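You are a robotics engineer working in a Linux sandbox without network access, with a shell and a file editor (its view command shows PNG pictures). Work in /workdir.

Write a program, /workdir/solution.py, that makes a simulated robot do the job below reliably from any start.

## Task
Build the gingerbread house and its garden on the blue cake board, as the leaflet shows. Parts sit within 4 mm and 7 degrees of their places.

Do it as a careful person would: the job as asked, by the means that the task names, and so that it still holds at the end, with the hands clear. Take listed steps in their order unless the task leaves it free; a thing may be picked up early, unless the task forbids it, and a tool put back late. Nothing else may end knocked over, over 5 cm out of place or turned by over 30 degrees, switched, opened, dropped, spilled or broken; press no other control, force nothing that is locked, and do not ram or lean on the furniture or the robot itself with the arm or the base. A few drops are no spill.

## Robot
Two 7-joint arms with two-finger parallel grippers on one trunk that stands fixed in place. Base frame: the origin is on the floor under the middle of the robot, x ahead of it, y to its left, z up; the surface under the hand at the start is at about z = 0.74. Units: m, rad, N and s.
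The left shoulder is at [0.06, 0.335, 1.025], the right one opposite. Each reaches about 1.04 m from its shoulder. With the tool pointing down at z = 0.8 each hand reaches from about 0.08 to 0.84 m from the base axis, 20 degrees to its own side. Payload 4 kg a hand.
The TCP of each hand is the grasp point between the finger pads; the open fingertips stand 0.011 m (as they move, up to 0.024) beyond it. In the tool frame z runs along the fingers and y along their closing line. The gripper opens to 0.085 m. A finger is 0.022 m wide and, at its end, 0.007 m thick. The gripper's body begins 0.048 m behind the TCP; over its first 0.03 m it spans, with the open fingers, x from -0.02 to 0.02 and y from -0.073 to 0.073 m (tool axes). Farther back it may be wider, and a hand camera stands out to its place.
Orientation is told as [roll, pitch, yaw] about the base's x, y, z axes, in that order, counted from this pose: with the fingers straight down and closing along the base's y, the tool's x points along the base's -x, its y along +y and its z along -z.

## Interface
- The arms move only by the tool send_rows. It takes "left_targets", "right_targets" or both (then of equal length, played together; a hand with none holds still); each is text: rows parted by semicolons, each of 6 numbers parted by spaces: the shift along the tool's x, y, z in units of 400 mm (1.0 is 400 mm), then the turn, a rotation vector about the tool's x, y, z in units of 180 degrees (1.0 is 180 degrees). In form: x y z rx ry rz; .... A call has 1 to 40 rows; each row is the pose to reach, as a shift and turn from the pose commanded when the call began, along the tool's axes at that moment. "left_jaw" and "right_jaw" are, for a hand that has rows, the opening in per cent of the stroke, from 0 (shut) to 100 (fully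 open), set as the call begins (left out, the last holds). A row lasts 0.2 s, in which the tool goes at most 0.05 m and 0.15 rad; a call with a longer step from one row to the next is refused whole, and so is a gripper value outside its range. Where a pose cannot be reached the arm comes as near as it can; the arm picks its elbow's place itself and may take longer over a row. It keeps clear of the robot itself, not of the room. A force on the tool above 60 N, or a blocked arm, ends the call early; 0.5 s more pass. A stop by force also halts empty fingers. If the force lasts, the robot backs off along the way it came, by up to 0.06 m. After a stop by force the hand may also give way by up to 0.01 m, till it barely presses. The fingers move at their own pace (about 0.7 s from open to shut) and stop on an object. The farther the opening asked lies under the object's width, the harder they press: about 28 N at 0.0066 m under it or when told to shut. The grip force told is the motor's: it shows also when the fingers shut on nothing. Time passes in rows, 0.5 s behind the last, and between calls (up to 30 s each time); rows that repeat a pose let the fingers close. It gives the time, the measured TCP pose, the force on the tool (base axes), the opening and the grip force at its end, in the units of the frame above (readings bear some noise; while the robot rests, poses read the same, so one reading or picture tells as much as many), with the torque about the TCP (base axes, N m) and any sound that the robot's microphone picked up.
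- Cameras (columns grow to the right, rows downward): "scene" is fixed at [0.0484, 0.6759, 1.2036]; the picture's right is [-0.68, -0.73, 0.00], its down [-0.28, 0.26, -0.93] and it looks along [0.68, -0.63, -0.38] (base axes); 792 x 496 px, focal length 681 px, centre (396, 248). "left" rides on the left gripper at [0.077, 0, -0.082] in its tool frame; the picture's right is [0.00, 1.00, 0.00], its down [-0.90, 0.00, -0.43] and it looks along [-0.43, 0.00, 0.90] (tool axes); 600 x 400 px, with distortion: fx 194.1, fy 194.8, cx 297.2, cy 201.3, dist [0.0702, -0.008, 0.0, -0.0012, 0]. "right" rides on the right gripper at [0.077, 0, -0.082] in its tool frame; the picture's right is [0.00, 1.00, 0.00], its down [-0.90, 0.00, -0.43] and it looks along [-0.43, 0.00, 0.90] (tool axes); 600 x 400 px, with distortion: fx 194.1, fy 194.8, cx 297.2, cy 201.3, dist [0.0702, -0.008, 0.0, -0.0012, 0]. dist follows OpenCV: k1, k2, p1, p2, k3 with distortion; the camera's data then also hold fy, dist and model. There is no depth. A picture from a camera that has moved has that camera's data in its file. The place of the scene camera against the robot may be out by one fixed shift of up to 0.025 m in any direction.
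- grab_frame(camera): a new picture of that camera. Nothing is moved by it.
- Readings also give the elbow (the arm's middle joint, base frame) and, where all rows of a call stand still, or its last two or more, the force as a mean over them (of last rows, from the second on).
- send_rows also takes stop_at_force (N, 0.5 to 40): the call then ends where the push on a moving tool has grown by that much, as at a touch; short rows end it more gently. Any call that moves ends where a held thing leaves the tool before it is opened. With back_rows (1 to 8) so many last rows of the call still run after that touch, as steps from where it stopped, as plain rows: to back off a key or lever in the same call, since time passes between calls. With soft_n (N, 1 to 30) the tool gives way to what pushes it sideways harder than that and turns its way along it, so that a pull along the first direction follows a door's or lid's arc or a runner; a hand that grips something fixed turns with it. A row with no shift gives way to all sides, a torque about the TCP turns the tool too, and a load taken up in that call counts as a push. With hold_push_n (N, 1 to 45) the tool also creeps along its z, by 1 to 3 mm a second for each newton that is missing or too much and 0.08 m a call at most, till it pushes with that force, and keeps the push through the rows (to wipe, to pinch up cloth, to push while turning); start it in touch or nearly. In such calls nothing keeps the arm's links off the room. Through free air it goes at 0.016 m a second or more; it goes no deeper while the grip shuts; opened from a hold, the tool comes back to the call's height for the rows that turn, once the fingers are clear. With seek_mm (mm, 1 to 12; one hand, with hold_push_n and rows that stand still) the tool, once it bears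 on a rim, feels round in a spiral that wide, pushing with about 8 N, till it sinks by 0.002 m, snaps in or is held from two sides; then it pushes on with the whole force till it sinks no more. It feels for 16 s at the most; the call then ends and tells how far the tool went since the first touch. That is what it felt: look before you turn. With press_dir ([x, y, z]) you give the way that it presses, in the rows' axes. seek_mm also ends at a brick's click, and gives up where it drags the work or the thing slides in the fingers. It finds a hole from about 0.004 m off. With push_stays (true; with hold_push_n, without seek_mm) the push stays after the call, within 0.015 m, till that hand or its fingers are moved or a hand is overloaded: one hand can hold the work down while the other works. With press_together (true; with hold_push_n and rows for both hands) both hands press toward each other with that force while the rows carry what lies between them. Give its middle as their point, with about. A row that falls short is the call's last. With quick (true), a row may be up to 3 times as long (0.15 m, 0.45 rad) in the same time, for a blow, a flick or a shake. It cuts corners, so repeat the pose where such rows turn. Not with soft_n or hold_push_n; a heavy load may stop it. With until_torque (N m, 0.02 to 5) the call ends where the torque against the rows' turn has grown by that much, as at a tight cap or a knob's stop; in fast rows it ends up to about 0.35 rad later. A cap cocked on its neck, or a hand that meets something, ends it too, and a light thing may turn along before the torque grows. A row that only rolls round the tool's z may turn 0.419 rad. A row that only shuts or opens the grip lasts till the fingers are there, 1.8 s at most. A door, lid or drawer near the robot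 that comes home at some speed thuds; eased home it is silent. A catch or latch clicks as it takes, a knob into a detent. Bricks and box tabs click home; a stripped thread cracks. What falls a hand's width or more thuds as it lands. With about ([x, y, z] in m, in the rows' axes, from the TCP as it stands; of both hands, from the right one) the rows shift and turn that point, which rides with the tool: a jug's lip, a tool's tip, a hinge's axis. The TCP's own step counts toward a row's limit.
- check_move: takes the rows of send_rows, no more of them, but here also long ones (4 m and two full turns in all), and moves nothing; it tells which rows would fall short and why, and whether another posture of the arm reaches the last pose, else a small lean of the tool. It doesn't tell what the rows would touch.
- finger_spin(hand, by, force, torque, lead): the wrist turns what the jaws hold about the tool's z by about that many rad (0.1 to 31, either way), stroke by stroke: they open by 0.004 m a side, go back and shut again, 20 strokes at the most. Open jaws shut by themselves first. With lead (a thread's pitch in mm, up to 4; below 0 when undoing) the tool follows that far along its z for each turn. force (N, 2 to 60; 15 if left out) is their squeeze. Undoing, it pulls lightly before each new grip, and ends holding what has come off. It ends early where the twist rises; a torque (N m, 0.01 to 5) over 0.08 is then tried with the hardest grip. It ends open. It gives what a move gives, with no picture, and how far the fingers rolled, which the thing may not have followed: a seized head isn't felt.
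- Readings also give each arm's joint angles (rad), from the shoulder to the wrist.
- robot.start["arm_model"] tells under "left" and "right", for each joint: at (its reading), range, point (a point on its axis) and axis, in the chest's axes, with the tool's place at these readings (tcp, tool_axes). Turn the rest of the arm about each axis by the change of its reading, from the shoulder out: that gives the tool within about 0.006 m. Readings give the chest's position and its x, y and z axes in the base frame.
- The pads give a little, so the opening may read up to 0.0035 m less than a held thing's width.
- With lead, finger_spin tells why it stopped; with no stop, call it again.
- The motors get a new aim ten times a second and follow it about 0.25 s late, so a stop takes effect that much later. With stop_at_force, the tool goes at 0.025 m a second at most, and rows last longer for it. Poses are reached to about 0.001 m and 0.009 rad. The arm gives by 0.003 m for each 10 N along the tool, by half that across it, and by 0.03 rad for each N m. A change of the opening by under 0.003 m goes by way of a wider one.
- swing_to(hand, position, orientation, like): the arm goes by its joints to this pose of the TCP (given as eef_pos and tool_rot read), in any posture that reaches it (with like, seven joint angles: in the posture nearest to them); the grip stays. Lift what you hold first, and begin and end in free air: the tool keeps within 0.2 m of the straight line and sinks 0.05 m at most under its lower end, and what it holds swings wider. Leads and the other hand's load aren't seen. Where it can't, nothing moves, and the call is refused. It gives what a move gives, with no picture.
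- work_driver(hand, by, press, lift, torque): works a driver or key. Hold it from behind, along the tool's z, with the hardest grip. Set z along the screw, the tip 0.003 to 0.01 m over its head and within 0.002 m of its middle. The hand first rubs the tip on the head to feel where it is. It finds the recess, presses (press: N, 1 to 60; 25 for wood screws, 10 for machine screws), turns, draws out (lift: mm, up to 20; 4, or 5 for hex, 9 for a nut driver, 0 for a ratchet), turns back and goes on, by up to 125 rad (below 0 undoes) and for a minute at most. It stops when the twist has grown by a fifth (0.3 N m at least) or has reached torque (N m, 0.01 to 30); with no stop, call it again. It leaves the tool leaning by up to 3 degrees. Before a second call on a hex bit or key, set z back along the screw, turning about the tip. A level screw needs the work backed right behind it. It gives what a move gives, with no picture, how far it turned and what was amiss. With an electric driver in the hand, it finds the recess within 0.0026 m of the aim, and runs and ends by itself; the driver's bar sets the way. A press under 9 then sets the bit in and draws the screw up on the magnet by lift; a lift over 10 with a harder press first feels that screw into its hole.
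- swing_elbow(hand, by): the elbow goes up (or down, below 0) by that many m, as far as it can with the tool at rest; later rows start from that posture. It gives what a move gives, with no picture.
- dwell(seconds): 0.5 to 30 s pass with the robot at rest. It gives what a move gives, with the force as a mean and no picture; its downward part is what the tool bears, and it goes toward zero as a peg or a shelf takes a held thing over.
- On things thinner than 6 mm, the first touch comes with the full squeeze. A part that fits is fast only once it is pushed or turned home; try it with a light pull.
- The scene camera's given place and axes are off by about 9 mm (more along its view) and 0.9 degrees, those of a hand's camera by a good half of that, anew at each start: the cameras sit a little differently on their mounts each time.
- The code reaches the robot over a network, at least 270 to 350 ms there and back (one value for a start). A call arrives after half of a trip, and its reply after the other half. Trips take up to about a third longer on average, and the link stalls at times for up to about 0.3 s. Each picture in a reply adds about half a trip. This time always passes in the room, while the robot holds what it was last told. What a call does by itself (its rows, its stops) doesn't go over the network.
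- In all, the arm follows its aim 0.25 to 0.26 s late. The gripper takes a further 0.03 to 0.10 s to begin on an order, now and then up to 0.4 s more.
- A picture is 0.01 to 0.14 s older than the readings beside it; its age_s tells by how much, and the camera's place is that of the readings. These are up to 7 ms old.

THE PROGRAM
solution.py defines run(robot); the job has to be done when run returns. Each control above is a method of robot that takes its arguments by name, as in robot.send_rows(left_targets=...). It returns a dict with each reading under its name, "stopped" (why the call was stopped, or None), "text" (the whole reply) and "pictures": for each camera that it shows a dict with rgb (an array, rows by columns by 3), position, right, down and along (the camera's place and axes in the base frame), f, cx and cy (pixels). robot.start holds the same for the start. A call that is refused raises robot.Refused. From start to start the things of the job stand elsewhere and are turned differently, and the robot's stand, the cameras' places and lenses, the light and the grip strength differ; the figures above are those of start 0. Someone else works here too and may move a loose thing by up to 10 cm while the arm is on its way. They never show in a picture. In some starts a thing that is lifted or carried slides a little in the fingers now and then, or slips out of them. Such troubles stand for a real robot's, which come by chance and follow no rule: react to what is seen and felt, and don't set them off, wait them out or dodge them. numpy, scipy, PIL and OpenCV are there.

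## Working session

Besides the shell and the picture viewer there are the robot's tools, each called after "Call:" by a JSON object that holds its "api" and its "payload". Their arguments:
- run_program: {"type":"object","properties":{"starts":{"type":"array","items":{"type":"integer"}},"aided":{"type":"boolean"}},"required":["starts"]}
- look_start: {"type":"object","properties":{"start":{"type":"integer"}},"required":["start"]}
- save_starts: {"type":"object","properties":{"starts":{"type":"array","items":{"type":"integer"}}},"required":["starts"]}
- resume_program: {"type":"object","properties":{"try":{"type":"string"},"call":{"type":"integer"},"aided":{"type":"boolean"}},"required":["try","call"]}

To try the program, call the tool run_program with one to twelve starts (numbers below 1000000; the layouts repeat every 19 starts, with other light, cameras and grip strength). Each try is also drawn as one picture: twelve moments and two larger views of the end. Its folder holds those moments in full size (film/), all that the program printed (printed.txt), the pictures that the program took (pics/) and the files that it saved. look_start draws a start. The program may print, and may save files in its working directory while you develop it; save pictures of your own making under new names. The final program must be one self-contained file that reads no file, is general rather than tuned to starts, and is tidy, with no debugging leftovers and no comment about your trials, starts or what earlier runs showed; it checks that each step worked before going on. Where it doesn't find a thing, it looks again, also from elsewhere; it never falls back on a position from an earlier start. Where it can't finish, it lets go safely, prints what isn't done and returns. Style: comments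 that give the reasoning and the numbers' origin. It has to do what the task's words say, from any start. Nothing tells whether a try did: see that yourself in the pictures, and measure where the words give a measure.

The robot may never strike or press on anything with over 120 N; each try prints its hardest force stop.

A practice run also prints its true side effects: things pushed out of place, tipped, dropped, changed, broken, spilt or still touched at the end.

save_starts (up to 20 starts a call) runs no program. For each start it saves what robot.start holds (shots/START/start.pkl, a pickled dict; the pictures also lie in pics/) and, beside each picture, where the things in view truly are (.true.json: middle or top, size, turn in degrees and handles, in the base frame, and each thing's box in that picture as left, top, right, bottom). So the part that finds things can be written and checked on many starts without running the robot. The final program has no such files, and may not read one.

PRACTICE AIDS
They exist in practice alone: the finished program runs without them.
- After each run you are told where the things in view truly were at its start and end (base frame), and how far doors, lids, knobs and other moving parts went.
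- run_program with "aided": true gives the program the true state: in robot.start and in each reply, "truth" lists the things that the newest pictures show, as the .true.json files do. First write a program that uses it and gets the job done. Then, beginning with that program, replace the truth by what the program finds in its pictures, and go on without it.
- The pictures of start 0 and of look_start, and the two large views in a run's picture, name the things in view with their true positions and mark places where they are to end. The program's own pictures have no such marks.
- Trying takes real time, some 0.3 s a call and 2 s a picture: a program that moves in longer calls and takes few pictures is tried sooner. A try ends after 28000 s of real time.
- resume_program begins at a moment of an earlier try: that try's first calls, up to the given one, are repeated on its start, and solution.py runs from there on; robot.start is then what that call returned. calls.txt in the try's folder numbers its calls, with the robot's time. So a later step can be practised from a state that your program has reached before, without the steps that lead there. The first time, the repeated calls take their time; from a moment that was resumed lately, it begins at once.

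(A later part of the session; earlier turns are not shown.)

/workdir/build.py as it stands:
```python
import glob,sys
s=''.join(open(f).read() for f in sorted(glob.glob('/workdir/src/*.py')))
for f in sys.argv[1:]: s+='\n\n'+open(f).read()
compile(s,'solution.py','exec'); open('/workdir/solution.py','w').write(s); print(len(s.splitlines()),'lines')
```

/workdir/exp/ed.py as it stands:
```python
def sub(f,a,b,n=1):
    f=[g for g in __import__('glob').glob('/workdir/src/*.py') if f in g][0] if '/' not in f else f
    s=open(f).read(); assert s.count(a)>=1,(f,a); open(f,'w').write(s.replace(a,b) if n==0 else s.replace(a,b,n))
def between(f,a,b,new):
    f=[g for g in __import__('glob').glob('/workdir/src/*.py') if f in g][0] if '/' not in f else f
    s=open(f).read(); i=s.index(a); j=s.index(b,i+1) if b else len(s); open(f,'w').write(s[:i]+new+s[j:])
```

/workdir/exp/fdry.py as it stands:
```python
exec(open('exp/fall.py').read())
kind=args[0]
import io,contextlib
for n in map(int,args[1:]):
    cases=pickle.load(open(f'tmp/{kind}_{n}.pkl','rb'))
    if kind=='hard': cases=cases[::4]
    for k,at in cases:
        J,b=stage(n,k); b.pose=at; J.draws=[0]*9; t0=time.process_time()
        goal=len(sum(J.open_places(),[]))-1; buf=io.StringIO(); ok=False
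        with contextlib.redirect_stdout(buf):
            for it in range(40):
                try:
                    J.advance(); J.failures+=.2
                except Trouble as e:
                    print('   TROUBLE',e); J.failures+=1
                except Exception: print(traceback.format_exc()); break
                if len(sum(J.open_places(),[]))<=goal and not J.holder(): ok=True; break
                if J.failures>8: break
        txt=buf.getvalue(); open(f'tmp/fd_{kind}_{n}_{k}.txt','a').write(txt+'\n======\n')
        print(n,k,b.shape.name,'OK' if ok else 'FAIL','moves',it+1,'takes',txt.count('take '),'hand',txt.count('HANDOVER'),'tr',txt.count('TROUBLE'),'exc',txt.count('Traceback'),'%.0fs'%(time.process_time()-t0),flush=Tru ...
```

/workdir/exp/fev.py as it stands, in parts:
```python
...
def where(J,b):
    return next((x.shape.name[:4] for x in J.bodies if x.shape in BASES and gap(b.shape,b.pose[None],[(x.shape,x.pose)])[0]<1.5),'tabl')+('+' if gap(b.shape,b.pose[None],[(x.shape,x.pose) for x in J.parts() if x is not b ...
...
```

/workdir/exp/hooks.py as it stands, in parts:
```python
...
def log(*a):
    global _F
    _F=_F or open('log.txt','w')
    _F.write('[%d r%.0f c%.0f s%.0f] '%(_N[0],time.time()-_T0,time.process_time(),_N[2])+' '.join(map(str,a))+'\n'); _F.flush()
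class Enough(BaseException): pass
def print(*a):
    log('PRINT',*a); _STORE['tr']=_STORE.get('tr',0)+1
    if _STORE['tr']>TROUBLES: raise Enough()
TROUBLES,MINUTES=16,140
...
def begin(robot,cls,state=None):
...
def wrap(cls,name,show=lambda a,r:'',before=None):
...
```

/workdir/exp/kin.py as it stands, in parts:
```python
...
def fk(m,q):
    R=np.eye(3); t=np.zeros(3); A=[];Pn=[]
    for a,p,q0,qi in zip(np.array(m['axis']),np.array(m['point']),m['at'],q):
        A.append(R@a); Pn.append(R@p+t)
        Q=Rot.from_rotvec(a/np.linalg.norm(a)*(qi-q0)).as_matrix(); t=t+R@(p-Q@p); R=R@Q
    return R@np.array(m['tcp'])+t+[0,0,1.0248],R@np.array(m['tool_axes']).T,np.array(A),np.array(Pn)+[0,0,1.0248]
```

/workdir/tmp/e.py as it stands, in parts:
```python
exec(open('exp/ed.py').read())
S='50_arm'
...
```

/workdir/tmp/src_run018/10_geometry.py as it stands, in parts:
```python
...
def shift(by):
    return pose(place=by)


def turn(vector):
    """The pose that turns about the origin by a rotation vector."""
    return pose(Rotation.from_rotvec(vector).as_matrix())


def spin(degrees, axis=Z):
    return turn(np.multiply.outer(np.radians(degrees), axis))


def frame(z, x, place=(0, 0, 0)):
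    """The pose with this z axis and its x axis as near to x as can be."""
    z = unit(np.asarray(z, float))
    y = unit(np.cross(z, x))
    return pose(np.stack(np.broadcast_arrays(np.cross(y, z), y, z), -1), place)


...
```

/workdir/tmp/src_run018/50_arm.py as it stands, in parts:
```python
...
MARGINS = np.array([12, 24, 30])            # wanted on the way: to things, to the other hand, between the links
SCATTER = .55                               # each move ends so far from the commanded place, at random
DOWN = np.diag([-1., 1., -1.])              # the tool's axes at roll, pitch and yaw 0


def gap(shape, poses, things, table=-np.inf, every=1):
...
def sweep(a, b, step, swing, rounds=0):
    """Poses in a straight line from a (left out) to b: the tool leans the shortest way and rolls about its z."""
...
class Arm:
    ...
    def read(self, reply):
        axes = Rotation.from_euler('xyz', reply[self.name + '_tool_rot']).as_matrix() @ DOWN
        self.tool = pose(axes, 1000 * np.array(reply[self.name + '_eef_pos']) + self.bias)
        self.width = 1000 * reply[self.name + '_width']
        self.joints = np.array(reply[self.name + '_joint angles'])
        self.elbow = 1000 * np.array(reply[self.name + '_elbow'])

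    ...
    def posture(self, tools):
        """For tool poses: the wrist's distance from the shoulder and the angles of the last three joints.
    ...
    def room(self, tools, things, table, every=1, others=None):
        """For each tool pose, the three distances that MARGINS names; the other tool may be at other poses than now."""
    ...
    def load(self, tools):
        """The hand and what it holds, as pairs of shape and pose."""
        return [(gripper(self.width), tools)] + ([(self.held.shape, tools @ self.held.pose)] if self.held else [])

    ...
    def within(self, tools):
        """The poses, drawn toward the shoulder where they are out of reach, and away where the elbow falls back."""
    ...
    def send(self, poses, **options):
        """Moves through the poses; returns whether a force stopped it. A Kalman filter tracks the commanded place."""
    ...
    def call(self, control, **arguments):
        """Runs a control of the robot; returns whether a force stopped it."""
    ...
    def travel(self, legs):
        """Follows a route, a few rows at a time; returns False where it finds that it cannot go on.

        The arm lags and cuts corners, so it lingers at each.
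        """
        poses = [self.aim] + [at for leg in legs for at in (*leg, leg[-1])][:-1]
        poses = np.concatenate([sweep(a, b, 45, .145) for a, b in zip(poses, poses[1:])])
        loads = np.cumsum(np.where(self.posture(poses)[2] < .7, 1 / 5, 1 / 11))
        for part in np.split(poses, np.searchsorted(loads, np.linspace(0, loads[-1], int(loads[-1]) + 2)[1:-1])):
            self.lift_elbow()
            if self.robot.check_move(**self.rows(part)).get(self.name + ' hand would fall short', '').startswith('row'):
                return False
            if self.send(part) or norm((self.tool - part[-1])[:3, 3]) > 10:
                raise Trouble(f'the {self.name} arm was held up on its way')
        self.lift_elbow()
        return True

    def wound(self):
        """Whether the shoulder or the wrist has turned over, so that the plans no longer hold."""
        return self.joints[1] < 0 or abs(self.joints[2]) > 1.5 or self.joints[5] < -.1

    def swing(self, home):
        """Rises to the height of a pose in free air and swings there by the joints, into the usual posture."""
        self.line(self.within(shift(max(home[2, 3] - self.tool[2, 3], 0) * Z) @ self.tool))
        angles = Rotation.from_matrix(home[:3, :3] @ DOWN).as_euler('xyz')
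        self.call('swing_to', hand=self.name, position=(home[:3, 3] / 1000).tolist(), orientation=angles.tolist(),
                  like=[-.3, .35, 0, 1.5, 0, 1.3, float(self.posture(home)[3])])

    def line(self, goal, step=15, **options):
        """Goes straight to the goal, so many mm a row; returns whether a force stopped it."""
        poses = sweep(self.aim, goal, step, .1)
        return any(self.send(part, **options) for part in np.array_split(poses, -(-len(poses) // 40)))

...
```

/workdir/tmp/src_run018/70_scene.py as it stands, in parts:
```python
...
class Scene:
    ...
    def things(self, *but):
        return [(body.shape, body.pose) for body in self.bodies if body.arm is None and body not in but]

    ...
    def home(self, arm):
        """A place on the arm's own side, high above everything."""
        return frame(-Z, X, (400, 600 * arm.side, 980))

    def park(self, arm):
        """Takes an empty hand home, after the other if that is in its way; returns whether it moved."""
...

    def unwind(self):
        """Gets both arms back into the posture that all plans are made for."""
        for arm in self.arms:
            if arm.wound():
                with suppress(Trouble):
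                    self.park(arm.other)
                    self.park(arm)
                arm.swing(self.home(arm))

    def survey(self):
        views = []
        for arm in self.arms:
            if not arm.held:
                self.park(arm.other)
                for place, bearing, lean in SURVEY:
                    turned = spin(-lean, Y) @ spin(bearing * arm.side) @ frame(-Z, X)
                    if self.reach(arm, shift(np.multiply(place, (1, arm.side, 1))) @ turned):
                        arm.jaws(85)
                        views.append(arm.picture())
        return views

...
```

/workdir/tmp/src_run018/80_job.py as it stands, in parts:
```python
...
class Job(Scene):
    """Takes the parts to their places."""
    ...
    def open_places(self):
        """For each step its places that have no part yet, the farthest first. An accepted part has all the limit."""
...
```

```bash
cd /workdir && for f in runs/01[1-8]*/log.txt; do grep -B1 -H 'swing_to' $f | grep -v '^--' | sed -E 's/runs\///; s/log.txt.//; s/ r[0-9]+ c[0-9]+//; s/F \[.*\] w/w/; s/\{.*\}//' | cut -c1-170; done | head -70; cat exp/res.py; cat exp/hooks.py | head -120; cat exp/kin.py | head -50
```

```text
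011_start4/  File "solution.py", line 1150, in unwind
011_start4/    self.call('swing_to', hand=self.name, position=(home[:3, 3] / 1000).tolist(), orientation=angles.tolist(),
014_start32/[423 s676]    . send_rows right 1  [ 396.3 -600.3  981.4] q [-1.45  0.81 -1.47  1.61 -2.33 -1.47  3.06] w 0.028  
014_start32/[424 s688]    . swing_to right 1  [ 400.  -599.6  979.6] q [-0.52  0.36  0.21  1.65 -0.08  1.14  0.75] w 0.028  
014_start36/[299 s444]    . send_rows left 1  [401.5 601.3 981.1] q [-0.35  0.38  0.45  1.64 -0.18  1.17  0.85] w 0.0279  
014_start36/[300 s445]    . swing_to left 1  [400.3 600.3 979.8] q [-0.48  0.36  0.27  1.64 -0.11  1.15  0.78] w 0.0279  
015_start10/[495 s753]    . send_rows right 1  [ 400.3 -597.6  980. ] q [-0.36  0.36  0.43  1.66 -0.16  1.15  0.83] w 0.0285  
015_start10/[496 s754]    . swing_to right 1  [ 400.5 -599.8  979.9] q [-0.5   0.36  0.24  1.64 -0.09  1.15  0.76] w 0.0285  
018_start51/[421 s654]    . send_rows right 1  [ 399.6 -600.1  979.2] q [-1.44  0.81 -1.46  1.61 -2.33 -1.46  3.05] w 0.0281  
018_start51/[422 s663]    . swing_to right 1  [ 399.8 -600.2  980. ] q [-0.5   0.36  0.24  1.65 -0.09  1.15  0.76] w 0.0281  
_run=run; MINUTES=30
_adv=Job.advance
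def _a(s):
    if len(sum(s.open_places(),[]))<=13: raise Enough()
    return _adv(s)
Job.advance=_a
def run(robot): _run(robot,'/workdir/runs/016_start24/state0274.pkl')
# ---- practice hooks
import time, pickle, os, traceback, resource, functools
np.set_printoptions(suppress=True,linewidth=220,precision=2)
_F=None; _T0=time.time(); _N=[0,0,0.]; _STORE={}
def log(*a):
    global _F
    _F=_F or open('log.txt','w')
    _F.write('[%d r%.0f c%.0f s%.0f] '%(_N[0],time.time()-_T0,time.process_time(),_N[2])+' '.join(map(str,a))+'\n'); _F.flush()
class Enough(BaseException): pass
def print(*a):
    log('PRINT',*a); _STORE['tr']=_STORE.get('tr',0)+1
    if _STORE['tr']>TROUBLES: raise Enough()
TROUBLES,MINUTES=16,140
def ps(m): return '%s z%s x%s'%(m[:3,3].round(1),m[:3,2],m[:3,0])
def tw(m): return (twist(m)*np.repeat((1,57.3),3)).round(1)
def _chk(h,k):
    j=_STORE['job']; a=j.arms[h=='right']; P=a.aim@untwist(np.array([x.split() for x in k[h+'_targets'].split(';')],float)*np.repeat((400,np.pi),3))
    log('ROOM',a.room(P,j.things(),j.table).round().T.tolist(),'elbow off',[norm(x.elbow-x.bones(x.tool)[0]).round() for x in j.arms],a.joints)
    pickle.dump((h,P,[(x.tool,x.joints,x.elbow) for x in j.arms]),open('chk%d.pkl'%_N[0],'wb'))
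class Spy:
    def __init__(s,r): s.r=r; s.start=r.start; s.Refused=r.Refused
    def __getattr__(s,n):
        def f(**k):
            if time.time()-_T0>60*MINUTES: raise Enough()
            r=getattr(s.r,n)(**k); _N[0]+=1; _N[2]=r.get('time',_N[2])
            h=k.get('hand') or k.get('camera') or ('left' if 'left_targets' in k else 'right')
            if n=='grab_frame': _STORE['truth']=r.get('truth')
            elif n=='check_move':
                if str(r.get(h+' hand would fall short')).startswith('row'): log('CHECK',r['text']); _chk(h,k)
            else:
                snd=[l for l in r['text'].split('\n') if 'sound' in l.lower() or 'thud' in l]
                log('   .',n,h,str(k.get(h+'_targets','')).count(';')+1,{a:np.round(b,2).tolist() for a,b in k.items() if 'targets' not in a and a!='hand'} or '',np.array(r[h+'_eef_pos'])*1000,'q',np.array(r[h+'_joint angles']),'F',r[h+'_ft_force'],'w',r[h+'_width'],(r['stopped'] or '')[-150:],snd or '')
            return r
        return f
_pic=Arm.picture
def _picture(s):
    v=_pic(s); v.n=_N[1]; _N[1]+=1
    pickle.dump(dict(arm=s.name,tools={a.name:t for a,t in v.tools.items()},widths={a.name:a.width for a in v.tools},rgb=v.rgb,mounts={a.name:a.mount.pose for a in v.tools},white=np.nanmedian(s.whites,axis=0),truth=_STORE.get('truth'),
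        bodies=snap()),open('v%03d.pkl'%v.n,'wb'))
    log('  pic',v.n,s.name); return v
Arm.picture=_picture
def snap():
    j=_STORE['job']; return [(b.shape.name,b.pose,b.arm and b.arm.name,b.shape.box) for b in j.bodies]
def save_state():
    j=_STORE['job']
    pickle.dump(dict(bodies=snap(),doubts=[b.doubt for b in j.bodies],table=j.table,mounts={a.name:a.mount.pose for a in j.arms},whites={a.name:a.whites for a in j.arms},bias={a.name:a.bias for a in j.arms},n=list(_N),lens=_STORE['lens']),open('state%04d.pkl'%_N[0],'wb'))
def begin(robot,cls,state=None):
    r=Spy(robot)
    if state:
        p=pickle.load(open(state,'rb')); r.start=dict(r.start); r.start['pictures']=p['lens']; r.start.setdefault('chest position',[0,0,1.025]); _N[:]=p['n']
    j=_STORE['job']=cls(r); _STORE['lens']={h:{k:(v if k!='rgb' else np.zeros((400,600,0))) for k,v in r.start['pictures'][h].items()} for h in('left','right')}
    pickle.dump(_STORE['lens'],open('lens.pkl','wb'))
    if state:
        A={a.name:a for a in j.arms}; named={s.name:s for s in PARTS+[BOARD,RACK,TRAY]}
        for h,a in A.items(): a.mount.pose=p['mounts'][h]; a.whites=p['whites'][h]; a.bias=p['bias'][h]; a.read(r.start)
        for (name,at,arm,box),d in zip(p['bodies'],p['doubts']):
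            b=leaflet(at,box[1,1]) if name=='leaflet' else Body(named[name],at,d)
            if arm: b.arm=A[arm]; A[arm].held=b
            j.bodies.append(b)
        j.board=j.bodies[0]; j.first_place=j.board.pose[:3,3]+40*X; j.table=p['table']; j.known=True
    return j
def finish():
    j=_STORE['job']
    log('SEATS',[(b.shape.name[:6],round(float(j.misfit(b,b.seat)),2)) for b in j.parts() if b.seat is not None])
    log('END; open',[s.name for s,_ in sum(j.open_places(),[])],'memory MB',resource.getrusage(0).ru_maxrss//1024); pickle.dump(dict(bodies=snap(),table=j.table,mounts={a.name:a.mount.pose for a in j.arms}),open('end.pkl','wb'))
def wrap(cls,name,show=lambda a,r:'',before=None):
    f=getattr(cls,name) if cls else globals()[name]
    def g(*a,**k):
        t=time.process_time()
        if before: before(a)
        r=f(*a,**k)
        m=show(a,r)
        if m is not None: log(name,*(m if isinstance(m,tuple) else (m,)),'(%.1fs)'%(time.process_time()-t))
        return r
    setattr(cls,name,g) if cls else globals().__setitem__(name,g)
wrap(None,'search',lambda a,r:(a[0].name,r and ps(r.pose)))
wrap(None,'search_base',lambda a,r:(a[0].name,r and ps(r.pose)))
wrap(None,'find_leaflet',lambda a,r:(len(a[0]),r and (ps(r.pose),r.shape.box[1,1])))
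wrap(Scene,'calibrate',lambda a,r:(r,ps(a[0].board.pose),[twist(inv(MOUNT)@x.mount.pose)*np.repeat((1,1000),3) for x in a[0].arms]))
wrap(Arm,'route',lambda a,r:None if r else (a[0].name,'NONE',ps(a[1])))
wrap(None,'fit',lambda a,r:_STORE.__setitem__('fit',r))
wrap(None,'measure',lambda a,r:(a[0].shape.name,r,[v.n for v in a[1]],'moved',tw(inv(_STORE['was'])@a[0].pose),'blur %.2f'%blur_of(a[0].shape,a[0].doubt),'fit %d %.2f'%_STORE['fit'][0],'credit %.2f %d'%credit(a[0],a[1],a[2])),lambda a:_STORE.__setitem__('was',a[0].pose))
wrap(Scene,'follow',lambda a,r:(a[1].shape.name,r,[v.n for v in a[2]],'moved',tw(inv(_STORE['was'])@a[1].pose),np.array(_STORE['fit']).ravel()),lambda a:_STORE.__setitem__('was',a[1].pose))
def _aud(a):
    c=[(credit(b,a[1],a[0].bodies),b.shape.name) for b in a[0].parts()]; c=[(n,round(float(x),2),int(y)) for (x,y),n in c if x<.15 and y>100]
    if c: log('audit',[v.n for v in a[1]],c)
wrap(Scene,'audit',lambda a,r:None,_aud)
wrap(Job,'choose',lambda a,r:(a[1].name,'%.1f'%r[0],r[2].name))
wrap(Job,'take',lambda a,r:('got %.1f'%a[1].width),lambda a:log('TAKE',a[1].name,a[2].shape.name,'w%.1f'%a[4],'at',a[3][:3,3].round(),'z',a[3][:3,2],'y',a[3][:3,1].round(1),'lean %.0f'%np.degrees(np.arccos(-(a[2].place()@a[3])[2,2])),'wider',a[5:6],'HANDOVER' if a[2].arm else '',a[2].middle().round()))
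def _mis(a):
    j=a[0]; b=a[1].held
    if b.arm is a[1] and b.shape is not BOARD:
        pl=min((p for st in STEPS for s,p in st if s is b.shape),key=lambda p:j.misfit(b,p)); _STORE['put']=b,pl; log('RELEASE',b.shape.name,_err(j,b,pl))
def _err(j,b,pl):
    e=inv(j.board.pose@pl@b.shape.alike)@b.place(); e=e[np.argmin(norm(twist(e)[:,3:],axis=1))]; return '%.2f %s'%(j.misfit(b,pl),tw(e))
wrap(Job,'let_go',lambda a,r:None,_mis)
wrap(Job,'put',lambda a,r:None if a[1].held or not a[3:] or not a[3] else ('SITS',_STORE['put'][0].shape.name,_err(a[0],*_STORE['put'])),lambda a:log('PUT',a[1].name,a[1].held.shape.name,a[2][:3,3]))
wrap(Job,'advance',lambda a,r:None,lambda a:(a[0].arms[0].call('dwell',seconds=.5) if os.environ.get('X') else None,save_state()))
wrap(Job,'draw_board',lambda a,r:ps(a[0].board.pose) if r else None)
wrap(Job,'easiest',lambda a,r:(a[1].shape.name,len(a[2][0]),'%.1f'%r[0],r[2].arm.name))
wrap(Job,'hemmer',lambda a,r:(r and r.shape.name,))
wrap(Job,'aside',lambda a,r:(a[1].shape.name,ps(a[0].board.pose@r)))
wrap(Arm,'swing',lambda a,r:(a[0].name,a[0].joints))
wrap(Job,'recount',lambda a,r:'done',lambda a:log('RECOUNT',a[1].round()))
def run(robot,state=None):
    j=begin(robot,Job,state)
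    try:
        j.build(); j.finish()
    except BaseException: log(traceback.format_exc())
    finish()
import numpy as np
from scipy.spatial.transform import Rotation as Rot
def fk(m,q):
    R=np.eye(3); t=np.zeros(3); A=[];Pn=[]
    for a,p,q0,qi in zip(np.array(m['axis']),np.array(m['point']),m['at'],q):
        A.append(R@a); Pn.append(R@p+t)
        Q=Rot.from_rotvec(a/np.linalg.norm(a)*(qi-q0)).as_matrix(); t=t+R@(p-Q@p); R=R@Q
    return R@np.array(m['tcp'])+t+[0,0,1.0248],R@np.array(m['tool_axes']).T,np.array(A),np.array(Pn)+[0,0,1.0248]
```

```bash
cd /workdir && sed -n '466,474p' runs/018_start74/calls.txt | cut -c1-160; ls runs/018_start74/state04*; cat exp/dall.sh; sed -n 1,200p exp/emu.py | cut -c1-220; grep -n 'swing_to' -A8 exp/fdry.py exp/dry*.py | cut -c1-220 | head -40
```

```text
466 752.0 s send_rows
467 753.1 s send_rows
468 754.1 s send_rows
469 755.7 s send_rows
470 757.9 s send_rows
471 761.1 s send_rows
472 762.5 s send_rows
473 763.5 s send_rows
474 764.9 s send_rows
runs/018_start74/state0403.pkl
runs/018_start74/state0435.pkl
runs/018_start74/state0470.pkl
#!/bin/bash
export OMP_NUM_THREADS=1 OPENBLAS_NUM_THREADS=1
cd /workdir; echo "$@" | tr ' ' '\n' | xargs -P2 -I{} sh -c 'V=1 timeout 400 python exp/dry.py {} > tmp/d{}.txt 2>&1'
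for n in "$@"; do grep -H -E 'TROUBLE|== done|Error|HANDOVER|cost (inf|[4-9]\.)|choose (inf|[0-9][0-9]|[7-9]\.)' tmp/d$n.txt | cut -c5-170 | head -12; done
import sys; sys.path.insert(0,'/workdir/exp')
import pickle,re,numpy as np
from kin import fk
from scipy.spatial.transform import Rotation as Rot
np.set_printoptions(suppress=True,linewidth=200,precision=2)
run='006_start4'
S=pickle.load(open(f'runs/{run}/log.pkl','rb'))['start']
Q={h:np.array(S[h+'_joint angles']) for h in('left','right')}
for line in list(open(f'runs/{run}/log.txt'))[:75]:
    m=re.match(r'(go|swing) (left|right)',line)
    if not m: continue
    h=m[2]; q1=np.array(eval(re.search(r'(q |\] )(\[[^\]]*,[^\]]*\])',line)[2])); q=Q[h].copy(); Q[h]=q1
    if m[1]=='swing': continue
    M=S['arm_model'][h]; p0,R0,_,_=fk(M,q); p1,R1,_,_=fk(M,q1); w=Rot.from_matrix(R0.T@R1).as_rotvec(); lo,hi=np.array(M['range']).T
    if np.abs(q-q1).max()<.3 or np.linalg.norm(w)>3.1: continue
    for t in np.linspace(0,1,30):
        for _ in range(2):
            p,R,A,P=fk(M,q); e=np.r_[p0+(p1-p0)*t-p,Rot.from_matrix(R0@Rot.from_rotvec(w*t).as_matrix()@R.T).as_rotvec()]
            J=np.r_[np.cross(A,p-P).T,A.T]; q=np.clip(q+J.T@np.linalg.solve(J@J.T+1e-4*np.eye(6),e),lo,hi)
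    print(h,q1,q-q1)
```

```bash
cd /workdir && sed -n 1,200p exp/dry.py | cut -c1-240; python - <<'E'
import pickle,numpy as np
S=pickle.load(open('runs/006_start4/log.pkl','rb'))['start']
print(S['arm_model']['right']['range'])
E
```

```text
"""kinematic dry run, vision stubbed"""
exec(open('exp/dev.py').read())
from lay import things
import resource,traceback
class Dry(FakeRobot):
    class Refused(Exception): pass
    def __init__(s,lens): super().__init__(lens); s.rows=0; s.calls=0; s.pics=0
def dry_call(a,control,**k):
    a.robot.calls+=1
    if control=='send_rows':
        r=np.array([x.split() for x in k[a.name+'_targets'].split(';')],float)*np.repeat((400,np.pi),3); a.robot.rows+=len(r)
        a.tool=a.tool@untwist(r[-1]); a.joints[6]=a.posture(a.tool)[3]; a.elbow=a.bones(a.tool)[0]
        if a.name+'_jaw' in k: a.width=k[a.name+'_jaw']*.85 or a.want
    return False
Arm.wound=lambda a:False; Arm.call=dry_call; Arm.lift_elbow=lambda a:None
Dry.check_move=lambda s,**k:{}
def dpic(a): a.robot.pics+=1; return a.view(a.tool)
Arm.picture=dpic
def measure(b,views,bodies,hint=None):
    for v in views:
        P,O,K=v.outline(b,bodies,2); S=v.slopes(b,P,O)[2]
        b.doubt=inv(inv(b.doubt)+weighed(S,np.full(len(K),1/PIXEL**2),K)@S)
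    return True
fit=lambda *a,**k:[(99,1)]
credit=lambda *a:(1,1000)
Scene.audit=lambda s,v:None; Scene.follow=lambda s,*a:True; Job.recount=lambda s,*a:None
_take=Job.take
def take(s,arm,body,grip,width,*a):
    arm.want=width; T=body.place()@grip
    print('   take',arm.name,body.shape.name,'w%.0f'%width,'at',grip[:3,3].round(),'z',grip[:3,2].round(2),'y',grip[:3,1].round(1),'lean %.0f'%np.degrees(np.arccos(min(1,-T[2,2]))),'wider',a and round(a[0]),'HANDOVER %s'%T[:3,3].round() if 
    _take(s,arm,body,grip,width,*a)
Job.take=take
_low=Job.lower; Job.lower=lambda s,a,t,b:_low(s,a,t,0)
_ch=Job.choose
def ch(s,*a):
    t=time.time(); r=_ch(s,*a); VERB and print('      choose %.1f %s %.1fs'%(r[0],r[2].name,time.time()-t)); return r
Job.choose=ch
_let=Job.let_go
def let(s,arm,*a):
    b=arm.held
    if b.arm is arm and b.shape is not BOARD: print('   put',b.shape.name,'lean %.0f'%np.degrees(np.arccos(-arm.tool[2,2])),'blur %.2f'%blur_of(b.shape,b.doubt),'cost %.1f'%s.landing(arm,b.place()[None])[0],'t%.0f'%time.process_time(),flush
    _let(s,arm,*a)
Job.let_go=let
def world(n):
    T=things(n); J=Job(Dry(pickle.load(open('runs/009_start0/lens.pkl','rb'))))
    for a in J.arms: a.joints=a.joints.astype(float); a.tool=J.home(a); a.elbow=a.bones(a.tool)[0]; a.joints[6]=a.posture(a.tool)[3]
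    b=[t for t in T if 'board' in t['name']][0]; J.board=Body(BOARD,shift((b['centre'][0]*1000,b['centre'][1]*1000,752))@spin(b['yaw']))
    J.first_place=J.board.pose[:3,3].copy()
    x=max(carried(J.board.pose,BOARD.keys)[:,0].max()+40,900)
    J.bodies=[J.board,leaflet(shift((x,J.board.pose[1,3],740)),227)]
    d=[t for t in T if 'door' in t['name']][0]; f=sorted([t for t in T if 'fence' in t['name']],key=lambda t:-t['centre'][1]); g=[t for t in T if 'gate' in t['name']]
    R=shift(np.r_[np.array(d['centre'][:2])*1000,748])@spin(d['yaw'])@shift((0,-130,0))
    Tr=shift(np.r_[np.array(g[0]['centre'][:2])*1000,748])@spin(g[0]['yaw']) if g else shift(np.r_[np.array(f[0]['centre'][:2])*1000,748])@spin(f[0]['yaw'])@shift((-26,-70,0))
    for sh,at in((RACK,R),(TRAY,Tr)): J.bodies+=[Body(sh,at)]+[Body(s,at@p,spreads(.3,.003)) for s,p in PACKED[sh]]
    roofs=[t for t in T if 'roof' in t['name']]
    for t in roofs: J.bodies.append(Body(ROOF,shift(np.r_[np.array(t['centre'][:2])*1000,761.6])@spin(t['yaw'])@spin(90,X),spreads(.3,.003)))
    for t in [t for t in T if 'lolli' in t['name']]: J.bodies.append(Body(LOLLIPOP,shift(np.array(t['centre'])*1000+Z*1.5)@spin(RANDOM.uniform(0,360))@spin(79,X)@shift((0,0,-32)),spreads(.3,.003)))
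    c=[t for t in T if 'chim' in t['name']]; p=np.array(c[0]['centre'][:2])*1000 if c else carried(Tr,np.array([[270,100,0.]]))[0,:2]
    J.bodies.append(Body(CHIMNEY,shift((*p,740))@spin(RANDOM.uniform(0,360)) if n%2 else shift((*p,753))@spin(RANDOM.uniform(0,360))@spin(90,X)@shift((0,0,-23)),spreads(.3,.003)))
    for b in J.bodies[-3:]:
        for _ in range(200):
            if gap(b.shape,b.pose[None],[t for t in J.things(b) if b.shape is not LOLLIPOP or t[0] not in BASES]).min()>8: break
            b.pose=shift(RANDOM.normal(0,15,3)*(1,1,0))@b.pose
    J.ground=np.vstack([carried(b.pose,b.shape.keys) for b in J.bodies if b.shape in (*BASES,ROOF)])
    return J
def dump(J,f):
    pickle.dump(dict(b=[(b.shape.name,b.pose,b.arm and b.arm.name,b.shape.box) for b in J.bodies],a=[(a.tool,a.joints,a.elbow,a.width) for a in J.arms],r=RANDOM.bit_generator.state,f=(J.failures,J.attempts,J.fewest,J.draws)),open(f,'wb'))
def restore(f):
    p=pickle.load(open(f,'rb')); J=Job(Dry(pickle.load(open('runs/009_start0/lens.pkl','rb')))); A={a.name:a for a in J.arms}
    J.bodies=bodies_of(p['b'],A); J.board=J.bodies[0]; J.first_place=J.board.pose[:3,3]+40*X; J.ground=np.vstack([carried(b.pose,b.shape.keys) for b in J.bodies if b.shape in BASES])
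    for b in J.bodies:
        b.doubt=spreads(.3,.003)
        if b.arm: b.arm.held=b
    for a,x in zip(J.arms,p['a']): a.tool,a.joints,a.elbow,a.width=x
    for s in PARTS: grasps(s) if s in [x for x,_ in sum(J.open_places(),[])[:1]] else 0
    RANDOM.bit_generator.state=p['r']; J.failures,J.attempts,J.fewest,J.draws=p['f']; return J
VERB=0
if __name__=='__main__':
  VERB=int(os.environ.get('V',0))
  for n in map(int,sys.argv[1:]):
    J=world(n); print('== layout',n,'missing',[s.name for s in J.missing()]); 
    for sh in J.missing(): STEPS[:]=[[p for p in st if p[0] is not sh] for st in STEPS]
    for k in range(90):
        try:
            dump(J,f'/tmp/cur{n}.pkl')
            if not J.advance(): break
            J.failures+=.2
        except Trouble as e:
            print('   TROUBLE',e,k); J.failures+=1; os.replace(f'/tmp/cur{n}.pkl',f'/tmp/t{n}_{k}.pkl')
            if J.failures>4: break
    print('== done',n,not sum(J.open_places(),[]),'calls',J.arms[0].robot.calls,'rows',J.arms[0].robot.rows,'pics',J.arms[0].robot.pics,'cpu %.0f'%time.process_time(),'MB',resource.getrusage(0).ru_maxrss//1024)
[[-3.05433, 3.05433], [-2.19911, 2.19911], [-3.05433, 3.05433], [0.03491, 2.53073], [-3.05433, 3.05433], [-2.04204, 2.04204], [-3.05433, 3.05433]]
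```

```bash
cd /workdir && cat > exp/sw.py <<'E'
def run(robot):
    j=begin(robot,Job,'/workdir/runs/018_start74/state0470.pkl'); a=j.arms[1]
    a.line(a.within(shift((980-a.tool[2,3])*Z)@a.tool))
    def sw(name,at):
        ang=Rotation.from_matrix(at[:3,:3]@DOWN).as_euler('xyz'); _,tw_,be,ro=a.posture(at)
        try:
            a.call('swing_to',hand=a.name,position=(at[:3,3]/1000).tolist(),orientation=ang.tolist(),like=[-.3,.35,0,1.5,0,1.3,float(ro)]); log(name,'OK',a.joints,a.wound()); return True
        except Trouble as e: log(name,e)
    h=j.home(a)
    C=[('home%d'%y,h@spin(y)) for y in (0,60,-60,120,-120)]+[('place',a.tool)]+[('down%d'%y,frame(-Z,X,(650,-350,980))@spin(y)) for y in (0,60,-60,120,-120)]
    for n,at in C:
        if sw(n,at): break
E
python build.py exp/hooks.py exp/sw.py
```

```text
2458 lines
```

Call:
{"api": "resume_program", "payload": {"try": "018_start74", "call": 470}}

```text
start 74: the program ran to its end; ended at 742 s after 12 calls; force stops 0; side effects: gh roof1 is still touched; picture: runs/019_start74/film.png
truly, at the start (base frame, m): blue cake board middle [0.73, 0.102, 0.752], turned 89.0 degrees; gingerbread door gable middle [0.716, 0.365, 0.797], turned -104.0 degrees; gingerbread window gable middle [0.78, 0.349, 0.797], turned -104.0 degrees; gingerbread wall middle [0.59, 0.396, 0.776], turned -104.0 degrees; forked tree half middle [0.622, 0.527, 0.78], turned -104.0 degrees; pointed tree half middle [0.748, 0.496, 0.795], turned -104.0 degrees; gingerbread fence middle [0.617, -0.176, 0.766], turned -91.0 degrees; gingerbread roof panel middle [0.747, -0.181, 0.77], turned -91.0 degrees; lollipop middle [0.528, -0.371, 0.751], turned -29.0 degrees; gingerbread wall middle [0.653, 0.38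, 0.776], turned -104.0 degrees; forked tree half middle [0.685, 0.511, 0.78], turned -104.0 degrees; pointed tree half middle [0.812, 0.481, 0.795], turned -104.0 degrees; gingerbread fence middle [0.614, -0.3, 0.766], turned -91.0 degrees; gingerbread roof panel middle [0.825, -0.324, 0.763], turned -155.0 degrees; lollipop middle [0.596, -0.411, 0.748], turned -9.0 degrees; gingerbread gate middle [0.547, -0.149, 0.77], turned -91.0 degrees
truly, at the end (base frame, m): blue cake board middle [0.699, 0.105, 0.752], turned 88.0 degrees; gingerbread door gable middle [0.716, 0.103, 0.801], turned 87.0 degrees; gingerbread window gable middle [0.632, 0.108, 0.801], turned -93.0 degrees; gingerbread wall middle [0.676, 0.142, 0.78], turned -3.0 degrees; forked tree half middle [0.622, 0.527, 0.78], turned -104.0 degrees; pointed tree half middle [0.748, 0.496, 0.795], turned -104.0 degrees; gingerbread fence middle [0.617, -0.176, 0.766], turned -91.0 degrees; gingerbread roof panel middle [0.747, -0.181, 0.77], turned -91.0 degrees; lollipop middle [0.528, -0.371, 0.751], turned -29.0 degrees; gingerbread wall middle [0.672, 0.07, 0.78], turned 177.0 degrees; forked tree half middle [0.685, 0.511, 0.78], turned -104.0 degrees; pointed tree half middle [0.812, 0.481, 0.795], turned -104.0 degrees; gingerbread fence middle [0.614, -0.3, 0.766], turned -91.0 degrees; gingerbread roof panel middle [0.826, -0.326, 0.959], turned -156.0 degrees; lollipop middle [0.596, -0.411, 0.748], turned -9.0 degrees; gingerbread gate middle [0.547, -0.149, 0.77], turned -91.0 degrees
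```

```bash
cd /workdir; cut -c1-260 runs/019_start74/log.txt
```

```text
[471 r718 c1 s738]    . send_rows right 12  [ 812.1 -320.3  978.7] q [ 0.18  0.72 -0.    1.4  -2.05 -0.5   1.77] F [-0.6, -0.2, -0.8] w 0.0162  
[471 r719 c1 s738] home0 the right arm refused a move: it found no way there; nothing moved
[471 r720 c1 s738] home60 the right arm refused a move: it found no way there; nothing moved
[471 r720 c1 s738] home-60 the right arm refused a move: it found no way there; nothing moved
[471 r721 c1 s738] home120 the right arm refused a move: it found no way there; nothing moved
[471 r722 c1 s738] home-120 the right arm refused a move: it found no way there; nothing moved
[471 r723 c1 s738] place the right arm refused a move: it found no way there; nothing moved
[471 r723 c1 s738] down0 the right arm refused a move: it found no way there; nothing moved
[471 r724 c1 s738] down60 the right arm refused a move: it found no way there; nothing moved
[471 r725 c1 s738] down-60 the right arm refused a move: it found no way there; nothing moved
[471 r726 c1 s738] down120 the right arm refused a move: it found no way there; nothing moved
[471 r726 c1 s738] down-120 the right arm refused a move: it found no way there; nothing moved
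```

```bash
cd /workdir && grep -B12 'Traceback' runs/011_start4/log.txt | cut -c1-220 | tail -13; tail -3 runs/011_start4/log.txt | cut -c1-200; grep -h Refused runs/011_start4/log.txt | cut -c1-200; python - <<'E'
import sys; sys.path.insert(0,'exp')
import pickle,numpy as np
from kin import fk
np.set_printoptions(suppress=True,linewidth=200,precision=2)
M=pickle.load(open('runs/006_start4/log.pkl','rb'))['start']['arm_model']['right']
def path(a,b):
    a,b=np.array(a),np.array(b); P=np.array([fk(M,a+(b-a)*t)[0] for t in np.linspace(0,1,21)])
    u=P[-1]-P[0]; t=np.clip((P-P[0])@u/max(u@u,1e-9),0,1); d=np.linalg.norm(P-P[0]-np.outer(t,u),axis=1)
    print(P[0],P[-1],'dev %.3f sink %.3f'%(d.max(),min(P[0,2],P[-1,2])-P[:,2].min()))
q=[.18,.72,0,1.4,-2.05,-.5,1.77]
path(q,[-.5,.36,.24,1.65,-.09,1.15,.76])
path(q,[.18,.72,0,1.4,1.09,.5,-1.37])
path([-1.44,.81,-1.46,1.61,-2.33,-1.46,3.05],[-.5,.36,.24,1.65,-.09,1.15,.76])
E
```

```text
[758 r1991 c243 s1192]    . send_rows right 8  [ 451.3 -476.5  978.7] q [ 0.15  0.36  0.7   1.71  2.89 -1.15 -2.52] F [0.1, -1.2, -0.7] w 0.0401  
[760 r1996 c243 s1195]    . send_rows left 9  [ 629.4  284.7 1030.3] q [ 0.38  0.61  0.36  1.11  0.02  1.38 -1.22] F [-1.0, -0.1, 0.8] w 0.0068  
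[762 r2001 c243 s1198]    . send_rows left 8  [ 610.5   21.8 1030.5] q [ 0.69  0.74  0.19  0.85  0.07  1.45 -1.07] F [-0.2, -0.2, -1.2] w 0.0068  
[764 r2006 c243 s1201]    . send_rows left 8  [ 595.7 -110.4  940.8] q [ 0.83  0.92  0.14  0.78  0.11  1.3  -0.99] F [0.0, -0.4, 0.9] w 0.0068  
[765 r2008 c243 s1201]   pic 123 left
[767 r2014 c244 s1205]    . send_rows right 10  [ 500.  -399.9  945. ] q [ 0.42  0.68  1.25  1.73  2.25 -1.41 -3.06] F [-0.6, 0.6, -0.6] w 0.0401  
[768 r2016 c244 s1206]    . swing_elbow right 1 {'by': 0.06} [ 500.2 -399.5  945.5] q [ 0.42  0.68  1.25  1.73  2.25 -1.41 -3.06] F [-0.1, -0.4, -0.6] w 0.0401  
[769 r2017 c244 s1206] CHECK right hand would fall short: row 3, 4, 5, 6, 7, 8, 9, 10 (row 3: joint 6, 7 at its end (1 is at the shoulder); short by 0.004 m and 0.035 rad; another posture of the arm reaches the last pose
[769 r2017 c244 s1206] ROOM [[30.0, 30.0, 30.0, 30.0, 30.0, 30.0, 30.0, 30.0, 30.0, 30.0], [30.0, 30.0, 30.0, 30.0, 30.0, 30.0, 30.0, 30.0, 30.0, 30.0], [215.0, 211.0, 206.0, 202.0, 198.0, 194.0, 190.0, 186.0, 183.0, 180
[769 r2017 c244 s1206] PRINT Trouble: the right arm cannot follow its route.
[770 r2018 c244 s1207]    . send_rows left 1 {'left_jaw': 0.0} [ 595.8 -110.3  941. ] q [ 0.83  0.92  0.14  0.78  0.1   1.3  -0.99] F [0.1, 0.4, -0.3] w 0.0068  
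[771 r2021 c244 s1209]    . send_rows right 3  [ 500.6 -399.4  978.8] q [ 0.47  0.7   1.39  1.67  2.24 -1.55 -3.06] F [1.0, 0.7, -0.8] w 0.0401  
[772 r2044 c244 s1224] Traceback (most recent call last):

[772 r2044 c244 s1224] SEATS [('wall', 0.19), ('wall', 0.32), ('door g', 0.28), ('window', 0.45), ('forked', 0.2), ('forked', 0.3), ('roof p', 0.59), ('roof p', 0.12), ('chimne', 0.32)]
[772 r2044 c244 s1224] END; open ['pointed tree half', 'pointed tree half', 'lollipop', 'lollipop', 'fence', 'gate', 'fence'] memory MB 358
[ 0.81 -0.33  0.98] [ 0.4  -0.6   0.98] dev 0.116 sink 0.002
[ 0.81 -0.33  0.98] [ 0.81 -0.33  0.98] dev 0.153 sink 0.025
[ 0.4  -0.6   0.98] [ 0.4  -0.6   0.98] dev 0.321 sink 0.007
```

```bash
cd /workdir && cat > exp/unflip.py <<'E'
import sys; sys.path.insert(0,'exp')
import pickle,numpy as np
from kin import fk
from scipy.spatial.transform import Rotation as Rot
np.set_printoptions(suppress=True,linewidth=200,precision=2)
M=pickle.load(open('runs/006_start4/log.pkl','rb'))['start']['arm_model']['right']; lo,hi=np.array(M['range']).T
def follow(q,p1,R1,damp):
    p0,R0,_,_=fk(M,q); w=Rot.from_matrix(R0.T@R1).as_rotvec()
    for t in (.5,1):
        for _ in range(3):
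            p,R,A,P=fk(M,q); e=np.r_[p0+(p1-p0)*t-p,Rot.from_matrix(R0@Rot.from_rotvec(w*t).as_matrix()@R.T).as_rotvec()]
            J=np.r_[np.cross(A,p-P).T,A.T]; q=np.clip(q+J.T@np.linalg.solve(J@J.T+damp*np.eye(6),e),lo,hi)
    return q
def lead(q,goal,damp,show=False):
    zs=[];n=0
    for n in range(25):
        d=goal-q
        if q[5]>.5 and abs(q[4])<1: break
        step=d*min(1,.5/np.abs(d).max()); q0=q
        for t in np.linspace(0,1,7)[1:]:
            p,R,_,_=fk(M,q0+step*t); q=follow(q,p,R,damp); zs.append(p)
        if show: print(q,p)
    zs=np.array(zs); return n,q,zs.min(0),zs.max(0)
G=np.array([-.5,.36,.24,1.65,-.09,1.15,.76])
print(lead(np.array([.18,.72,0,1.4,-2.05,-.5,1.77]),G,1e-4,True))
for damp in(1e-4,1e-3):
  for q in ([-1.44,.81,-1.46,1.61,-2.33,-1.46,3.05],[.47,.7,1.39,1.67,2.24,-1.55,-3.06],[.18,.72,0,1.4,3,-.8,1.77],[.18,.72,0,1.4,-3,-.8,-2.77],[.18,.5,0,1.7,1.5,-.6,-2.77],[.18,.5,0,1.7,2.5,-1.2,2],[2.5,-.2,-2.5,2,0,1,1]):
    print(lead(np.array(q),G,damp))
E
python exp/unflip.py; sed -n 1,96p src/10_geometry.py | grep -n -A4 -E '^def (pose|shift|turn|spin|frame|twist|untwist)\b' | head -60
```

```text
[ 0.1   0.63  0.21  1.47 -1.75 -0.01  1.65] [ 0.85 -0.39  1.06]
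[-0.07  0.55  0.23  1.52 -1.26  0.35  1.38] [ 0.8  -0.43  1.06]
[-0.13  0.48  0.44  1.58 -0.88  0.75  1.2 ] [ 0.67 -0.49  1.01]
(3, array([-0.13,  0.48,  0.44,  1.58, -0.88,  0.75,  1.2 ]), array([ 0.67, -0.49,  1.  ]), array([ 0.85, -0.34,  1.07]))
(24, array([-0.99,  1.24, -1.23,  1.63, -1.63, -0.21,  3.05]), array([ 0.42, -0.74,  0.91]), array([ 0.77, -0.39,  1.06]))
(24, array([-0.28,  1.22,  1.45,  1.66,  1.67, -0.09, -1.78]), array([ 0.25, -1.03,  0.98]), array([ 0.71, -0.41,  1.13]))
(5, array([-0.31,  0.46,  0.19,  1.58,  0.91,  0.61,  0.84]), array([ 0.57, -0.75,  0.89]), array([ 0.83, -0.18,  1.11]))
(5, array([-0.27,  0.47,  0.22,  1.58, -0.96,  0.6 , -0.27]), array([ 0.69, -0.49,  0.89]), array([ 0.82, -0.27,  1.09]))
(5, array([-0.38,  0.41, -0.04,  1.66,  1.  ,  0.56, -1.01]), array([ 0.6 , -0.67,  1.05]), array([ 0.78, -0.06,  1.08]))
(4, array([-0.39,  0.39,  0.11,  1.66,  0.62,  0.6 ,  0.98]), array([ 0.47, -0.7 ,  0.96]), array([ 0.77, -0.08,  1.1 ]))
12:def pose(axes=np.eye(3), place=(0, 0, 0)):
13-    """A pose, or a stack of poses where the axes or the places are stacked."""
14-    result = np.zeros(np.broadcast_shapes(np.shape(axes)[:-2], np.shape(place)[:-1]) + (4, 4))
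15-    result[..., :3, :3], result[..., :3, 3], result[..., 3, 3] = axes, place, 1
16-    return result
--
19:def shift(by):
20-    return pose(place=by)
21-
22-
23:def turn(vector):
24-    """The pose that turns about the origin by a rotation vector."""
25-    return pose(Rotation.from_rotvec(vector).as_matrix())
26-
27-
28:def spin(degrees, axis=Z):
29-    return turn(np.multiply.outer(np.radians(degrees), axis))
30-
31-
32:def frame(z, x, place=(0, 0, 0)):
33-    """The pose with this z axis and its x axis as near to x as can be."""
34-    z = unit(np.asarray(z, float))
35-    y = unit(np.cross(z, x))
36-    return pose(np.stack(np.broadcast_arrays(np.cross(y, z), y, z), -1), place)
--
44:def twist(step):
45-    """A pose as six numbers: its shift and its rotation vector."""
46-    return np.concatenate([step[..., :3, 3], Rotation.from_matrix(step[..., :3, :3]).as_rotvec()], -1)
47-
48-
49:def untwist(numbers):
50-    return shift(numbers[..., :3]) @ turn(numbers[..., 3:])
51-
52-
53-def ramp(value, zero, one):Traceback (most recent call last):
  File "/workdir/exp/unflip.py", line 28, in <module>
    print(lead(np.array(q),G,damp))
          ~~~~^^^^^^^^^^^^^^^^^^^^
  File "/workdir/exp/unflip.py", line 23, in lead
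    zs=np.array(zs); return n,q,zs.min(0),zs.max(0)
                                ~~~~~~^^^
    return umr_minimum(a, axis, None, out, keepdims, initial, where)
ValueError: zero-size array to reduction operation minimum which has no identity
```

```bash
cd /workdir && cat > tmp/e1.py <<'E'
exec(open('exp/ed.py').read())
f='src/50_arm.py'
sub(f,"""DOWN = np.diag([-1., 1., -1.])              # the tool's axes at roll, pitch and yaw 0
""","""DOWN = np.diag([-1., 1., -1.])              # the tool's axes at roll, pitch and yaw 0
USUAL = np.array([-.3, .35, 0, 1.5, 0, 1.3, .8])    # about the joint angles of either arm at home
""")
sub(f,"""        loads = np.cumsum(np.where(self.posture(poses)[2] < .7, 1 / 5, 1 / 11))
""","""        loads = np.cumsum(1 / np.interp(self.posture(poses)[2], (.35, .6, .7, .71), (2, 5, 5, 11)))
""")
sub(f,"""Follows a route, a few rows at a time; returns False where it finds that it cannot go on.

        The arm lags and cuts corners, so it lingers at each.
""","""Follows a route; returns False where it finds that it cannot go on.

        The straighter the wrist, the fewer rows go at a time. The arm lags and cuts corners, so it lingers at each.
""")
sub(f,"""    def swing(self, home):
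""",'''    def moved(self, joints):
        """For sets of joint angles, how the hand has moved since the start, by the robot's model of the arm."""
        model, result = self.robot.start['arm_model'][self.name], np.eye(4)
        points = 1000 * np.add(model['point'], self.robot.start['chest position'])
        for point, axis, angles in zip(points, model['axis'], (joints - model['at']).T):
            result = result @ shift(point) @ turn(np.outer(angles, axis)) @ shift(-point)
        return result

    def unbend(self, things, table):
        """Rises and leads the joints toward their usual angles; that turns the wrist back unless the elbow gives way."""
        least = np.minimum(self.room(self.tool[None], things, table) - 2, MARGINS)
        poses = sweep(self.aim, self.within(shift(max(1020 - self.tool[2, 3], 0) * Z) @ self.tool), 15, .1)
        for _ in range(10):
            if np.any(self.room(poses, things, table) < least) or self.send(poses):
                return
            if self.joints[5] > .5 and abs(self.joints[4]) < 1:
                return
            way = USUAL - self.joints
            moves = self.moved(self.joints + np.outer(np.linspace(0, .4, 17), way / abs(way).max()))
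            poses = moves[1:] @ inv(moves[0]) @ self.aim

    def swing(self, home):
''')
sub(f,"""        self.call('swing_to', hand=self.name, position=(home[:3, 3] / 1000).tolist(), orientation=angles.tolist(),
                  like=[-.3, .35, 0, 1.5, 0, 1.3, float(self.posture(home)[3])])
""","""        self.call('swing_to', hand=self.name, position=(home[:3, 3] / 1000).tolist(), orientation=angles.tolist(),
                  like=USUAL.tolist())
""")
f='src/70_scene.py'
between(f,"    def unwind(self):","    def survey(self):",'''    def unwind(self):
        """Gets both arms back into the posture that all plans are made for; failing that, they go on as they are."""
        for arm in self.arms:
            with suppress(Trouble):
                if arm.wound():
                    self.park(arm.other)
                    arm.unbend(self.things(), self.table)
            with suppress(Trouble):
                if arm.wound():
                    self.park(arm)
            with suppress(Trouble):
                if arm.wound():
                    arm.swing(self.home(arm))

''')
E
cat exp/ed.py; cp -r src tmp/src_before_unbend; python tmp/e1.py; sed -n '/def unwind/,/def survey/p' src/70_scene.py
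```

```text
def sub(f,a,b,n=1):
    f=[g for g in __import__('glob').glob('/workdir/src/*.py') if f in g][0] if '/' not in f else f
    s=open(f).read(); assert s.count(a)>=1,(f,a); open(f,'w').write(s.replace(a,b) if n==0 else s.replace(a,b,n))
def between(f,a,b,new):
    f=[g for g in __import__('glob').glob('/workdir/src/*.py') if f in g][0] if '/' not in f else f
    s=open(f).read(); i=s.index(a); j=s.index(b,i+1) if b else len(s); open(f,'w').write(s[:i]+new+s[j:])
    def unwind(self):
        """Gets both arms back into the posture that all plans are made for; failing that, they go on as they are."""
        for arm in self.arms:
            with suppress(Trouble):
                if arm.wound():
                    self.park(arm.other)
                    arm.unbend(self.things(), self.table)
            with suppress(Trouble):
                if arm.wound():
                    self.park(arm)
            with suppress(Trouble):
                if arm.wound():
                    arm.swing(self.home(arm))

    def survey(self):
```

```bash
cd /workdir && cat > tmp/e2.py <<'E'
exec(open('exp/ed.py').read())
f='src/50_arm.py'
sub(f,"(.35, .6, .7, .71), (2, 5, 5, 11)","(.35, .65, .8), (2.2, 5, 11)")
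sub(f,"Rises and leads the joints toward their usual angles; that turns the wrist back unless the elbow gives way.","Rises and leads the joints toward their usual angles, to turn the wrist back; the elbow may give way.")
f='src/70_scene.py'
between(f,"    def unwind(self):","    def survey(self):",'''    def unwind(self):
        """Gets both arms back into the posture that all plans are made for; failing that, they go on as they are."""
        for arm in self.arms:
            for remedy in (lambda: self.park(arm.other), lambda: arm.unbend(self.things(), self.table),
                           lambda: self.park(arm), lambda: arm.swing(self.home(arm))):
                with suppress(Trouble):
                    if arm.wound():
                        remedy()

''')
f='exp/hooks.py'
sub(f,"r.start.setdefault('chest position',[0,0,1.025]);","r.start.setdefault('chest position',[0,0,1.025]); r.start.setdefault('arm_model',pickle.load(open('/workdir/runs/006_start4/log.pkl','rb'))['start']['arm_model']);")
sub(f,"wrap(Arm,'swing',","wrap(Arm,'unbend',lambda a,r:(a[0].name,a[0].joints))\nwrap(Arm,'swing',")
sub(f,"            r=getattr(s.r,n)(**k); _N[0]+=1;","            try: r=getattr(s.r,n)(**k)\n            except s.Refused as e: log('REFUSED',n,e); raise\n            _N[0]+=1;")
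E
python tmp/e2.py; cat > exp/res.py <<'E'
_run=run; MINUTES=25
_adv=Job.advance
def _a(s):
    if len(sum(s.open_places(),[]))<=11: raise Enough()
    return _adv(s)
Job.advance=_a
def run(robot): _run(robot,'/workdir/runs/018_start74/state0470.pkl')
E
python build.py exp/hooks.py exp/res.py; awk 'length>120' src/*.py; python - <<'E'
import pickle,glob
for f in sorted(glob.glob('/workdir/shots/*/start.pkl'))[:3]:
    s=pickle.load(open(f,'rb')); m=s['arm_model']['right']; print(m['at'],m['axis'][5],m['point'][5],s['chest position'],s['chest axes'], type(m['at']))
E
```

```text
2478 lines
[-0.57247, 0.68696, -1.10968, 1.40569, 0.61244, 1.41791, 2.60874] [-0.5082, 0.8612, -0.0004] [0.5412, -0.3168, 0.285] [0.0, 0.0002, 1.0249] [[1.0, 0.0004, 0.0], [-0.0004, 1.0, 0.0], [0.0, 0.0, 1.0]] <class 'list'>
[-0.18867, 0.5339, -0.82065, 1.39696, 0.38921, 1.37549, 2.50542] [-0.594, 0.8045, -0.0001] [0.5099, -0.1883, 0.3064] [0.0001, -0.0001, 1.0248] [[1.0, 0.0004, 0.0], [-0.0004, 1.0, 0.0], [0.0, 0.0, 1.0]] <class 'list'>
[-0.76323, 0.69098, -1.50744, 1.62874, 0.69237, 1.48493, 2.34555] [-0.7143, 0.6998, -0.0002] [0.4582, -0.2926, 0.3057] [-0.0001, -0.0, 1.0247] [[1.0, 0.0004, 0.0], [-0.0004, 1.0, 0.0], [0.0, 0.0, 1.0]] <class 'list'>
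```

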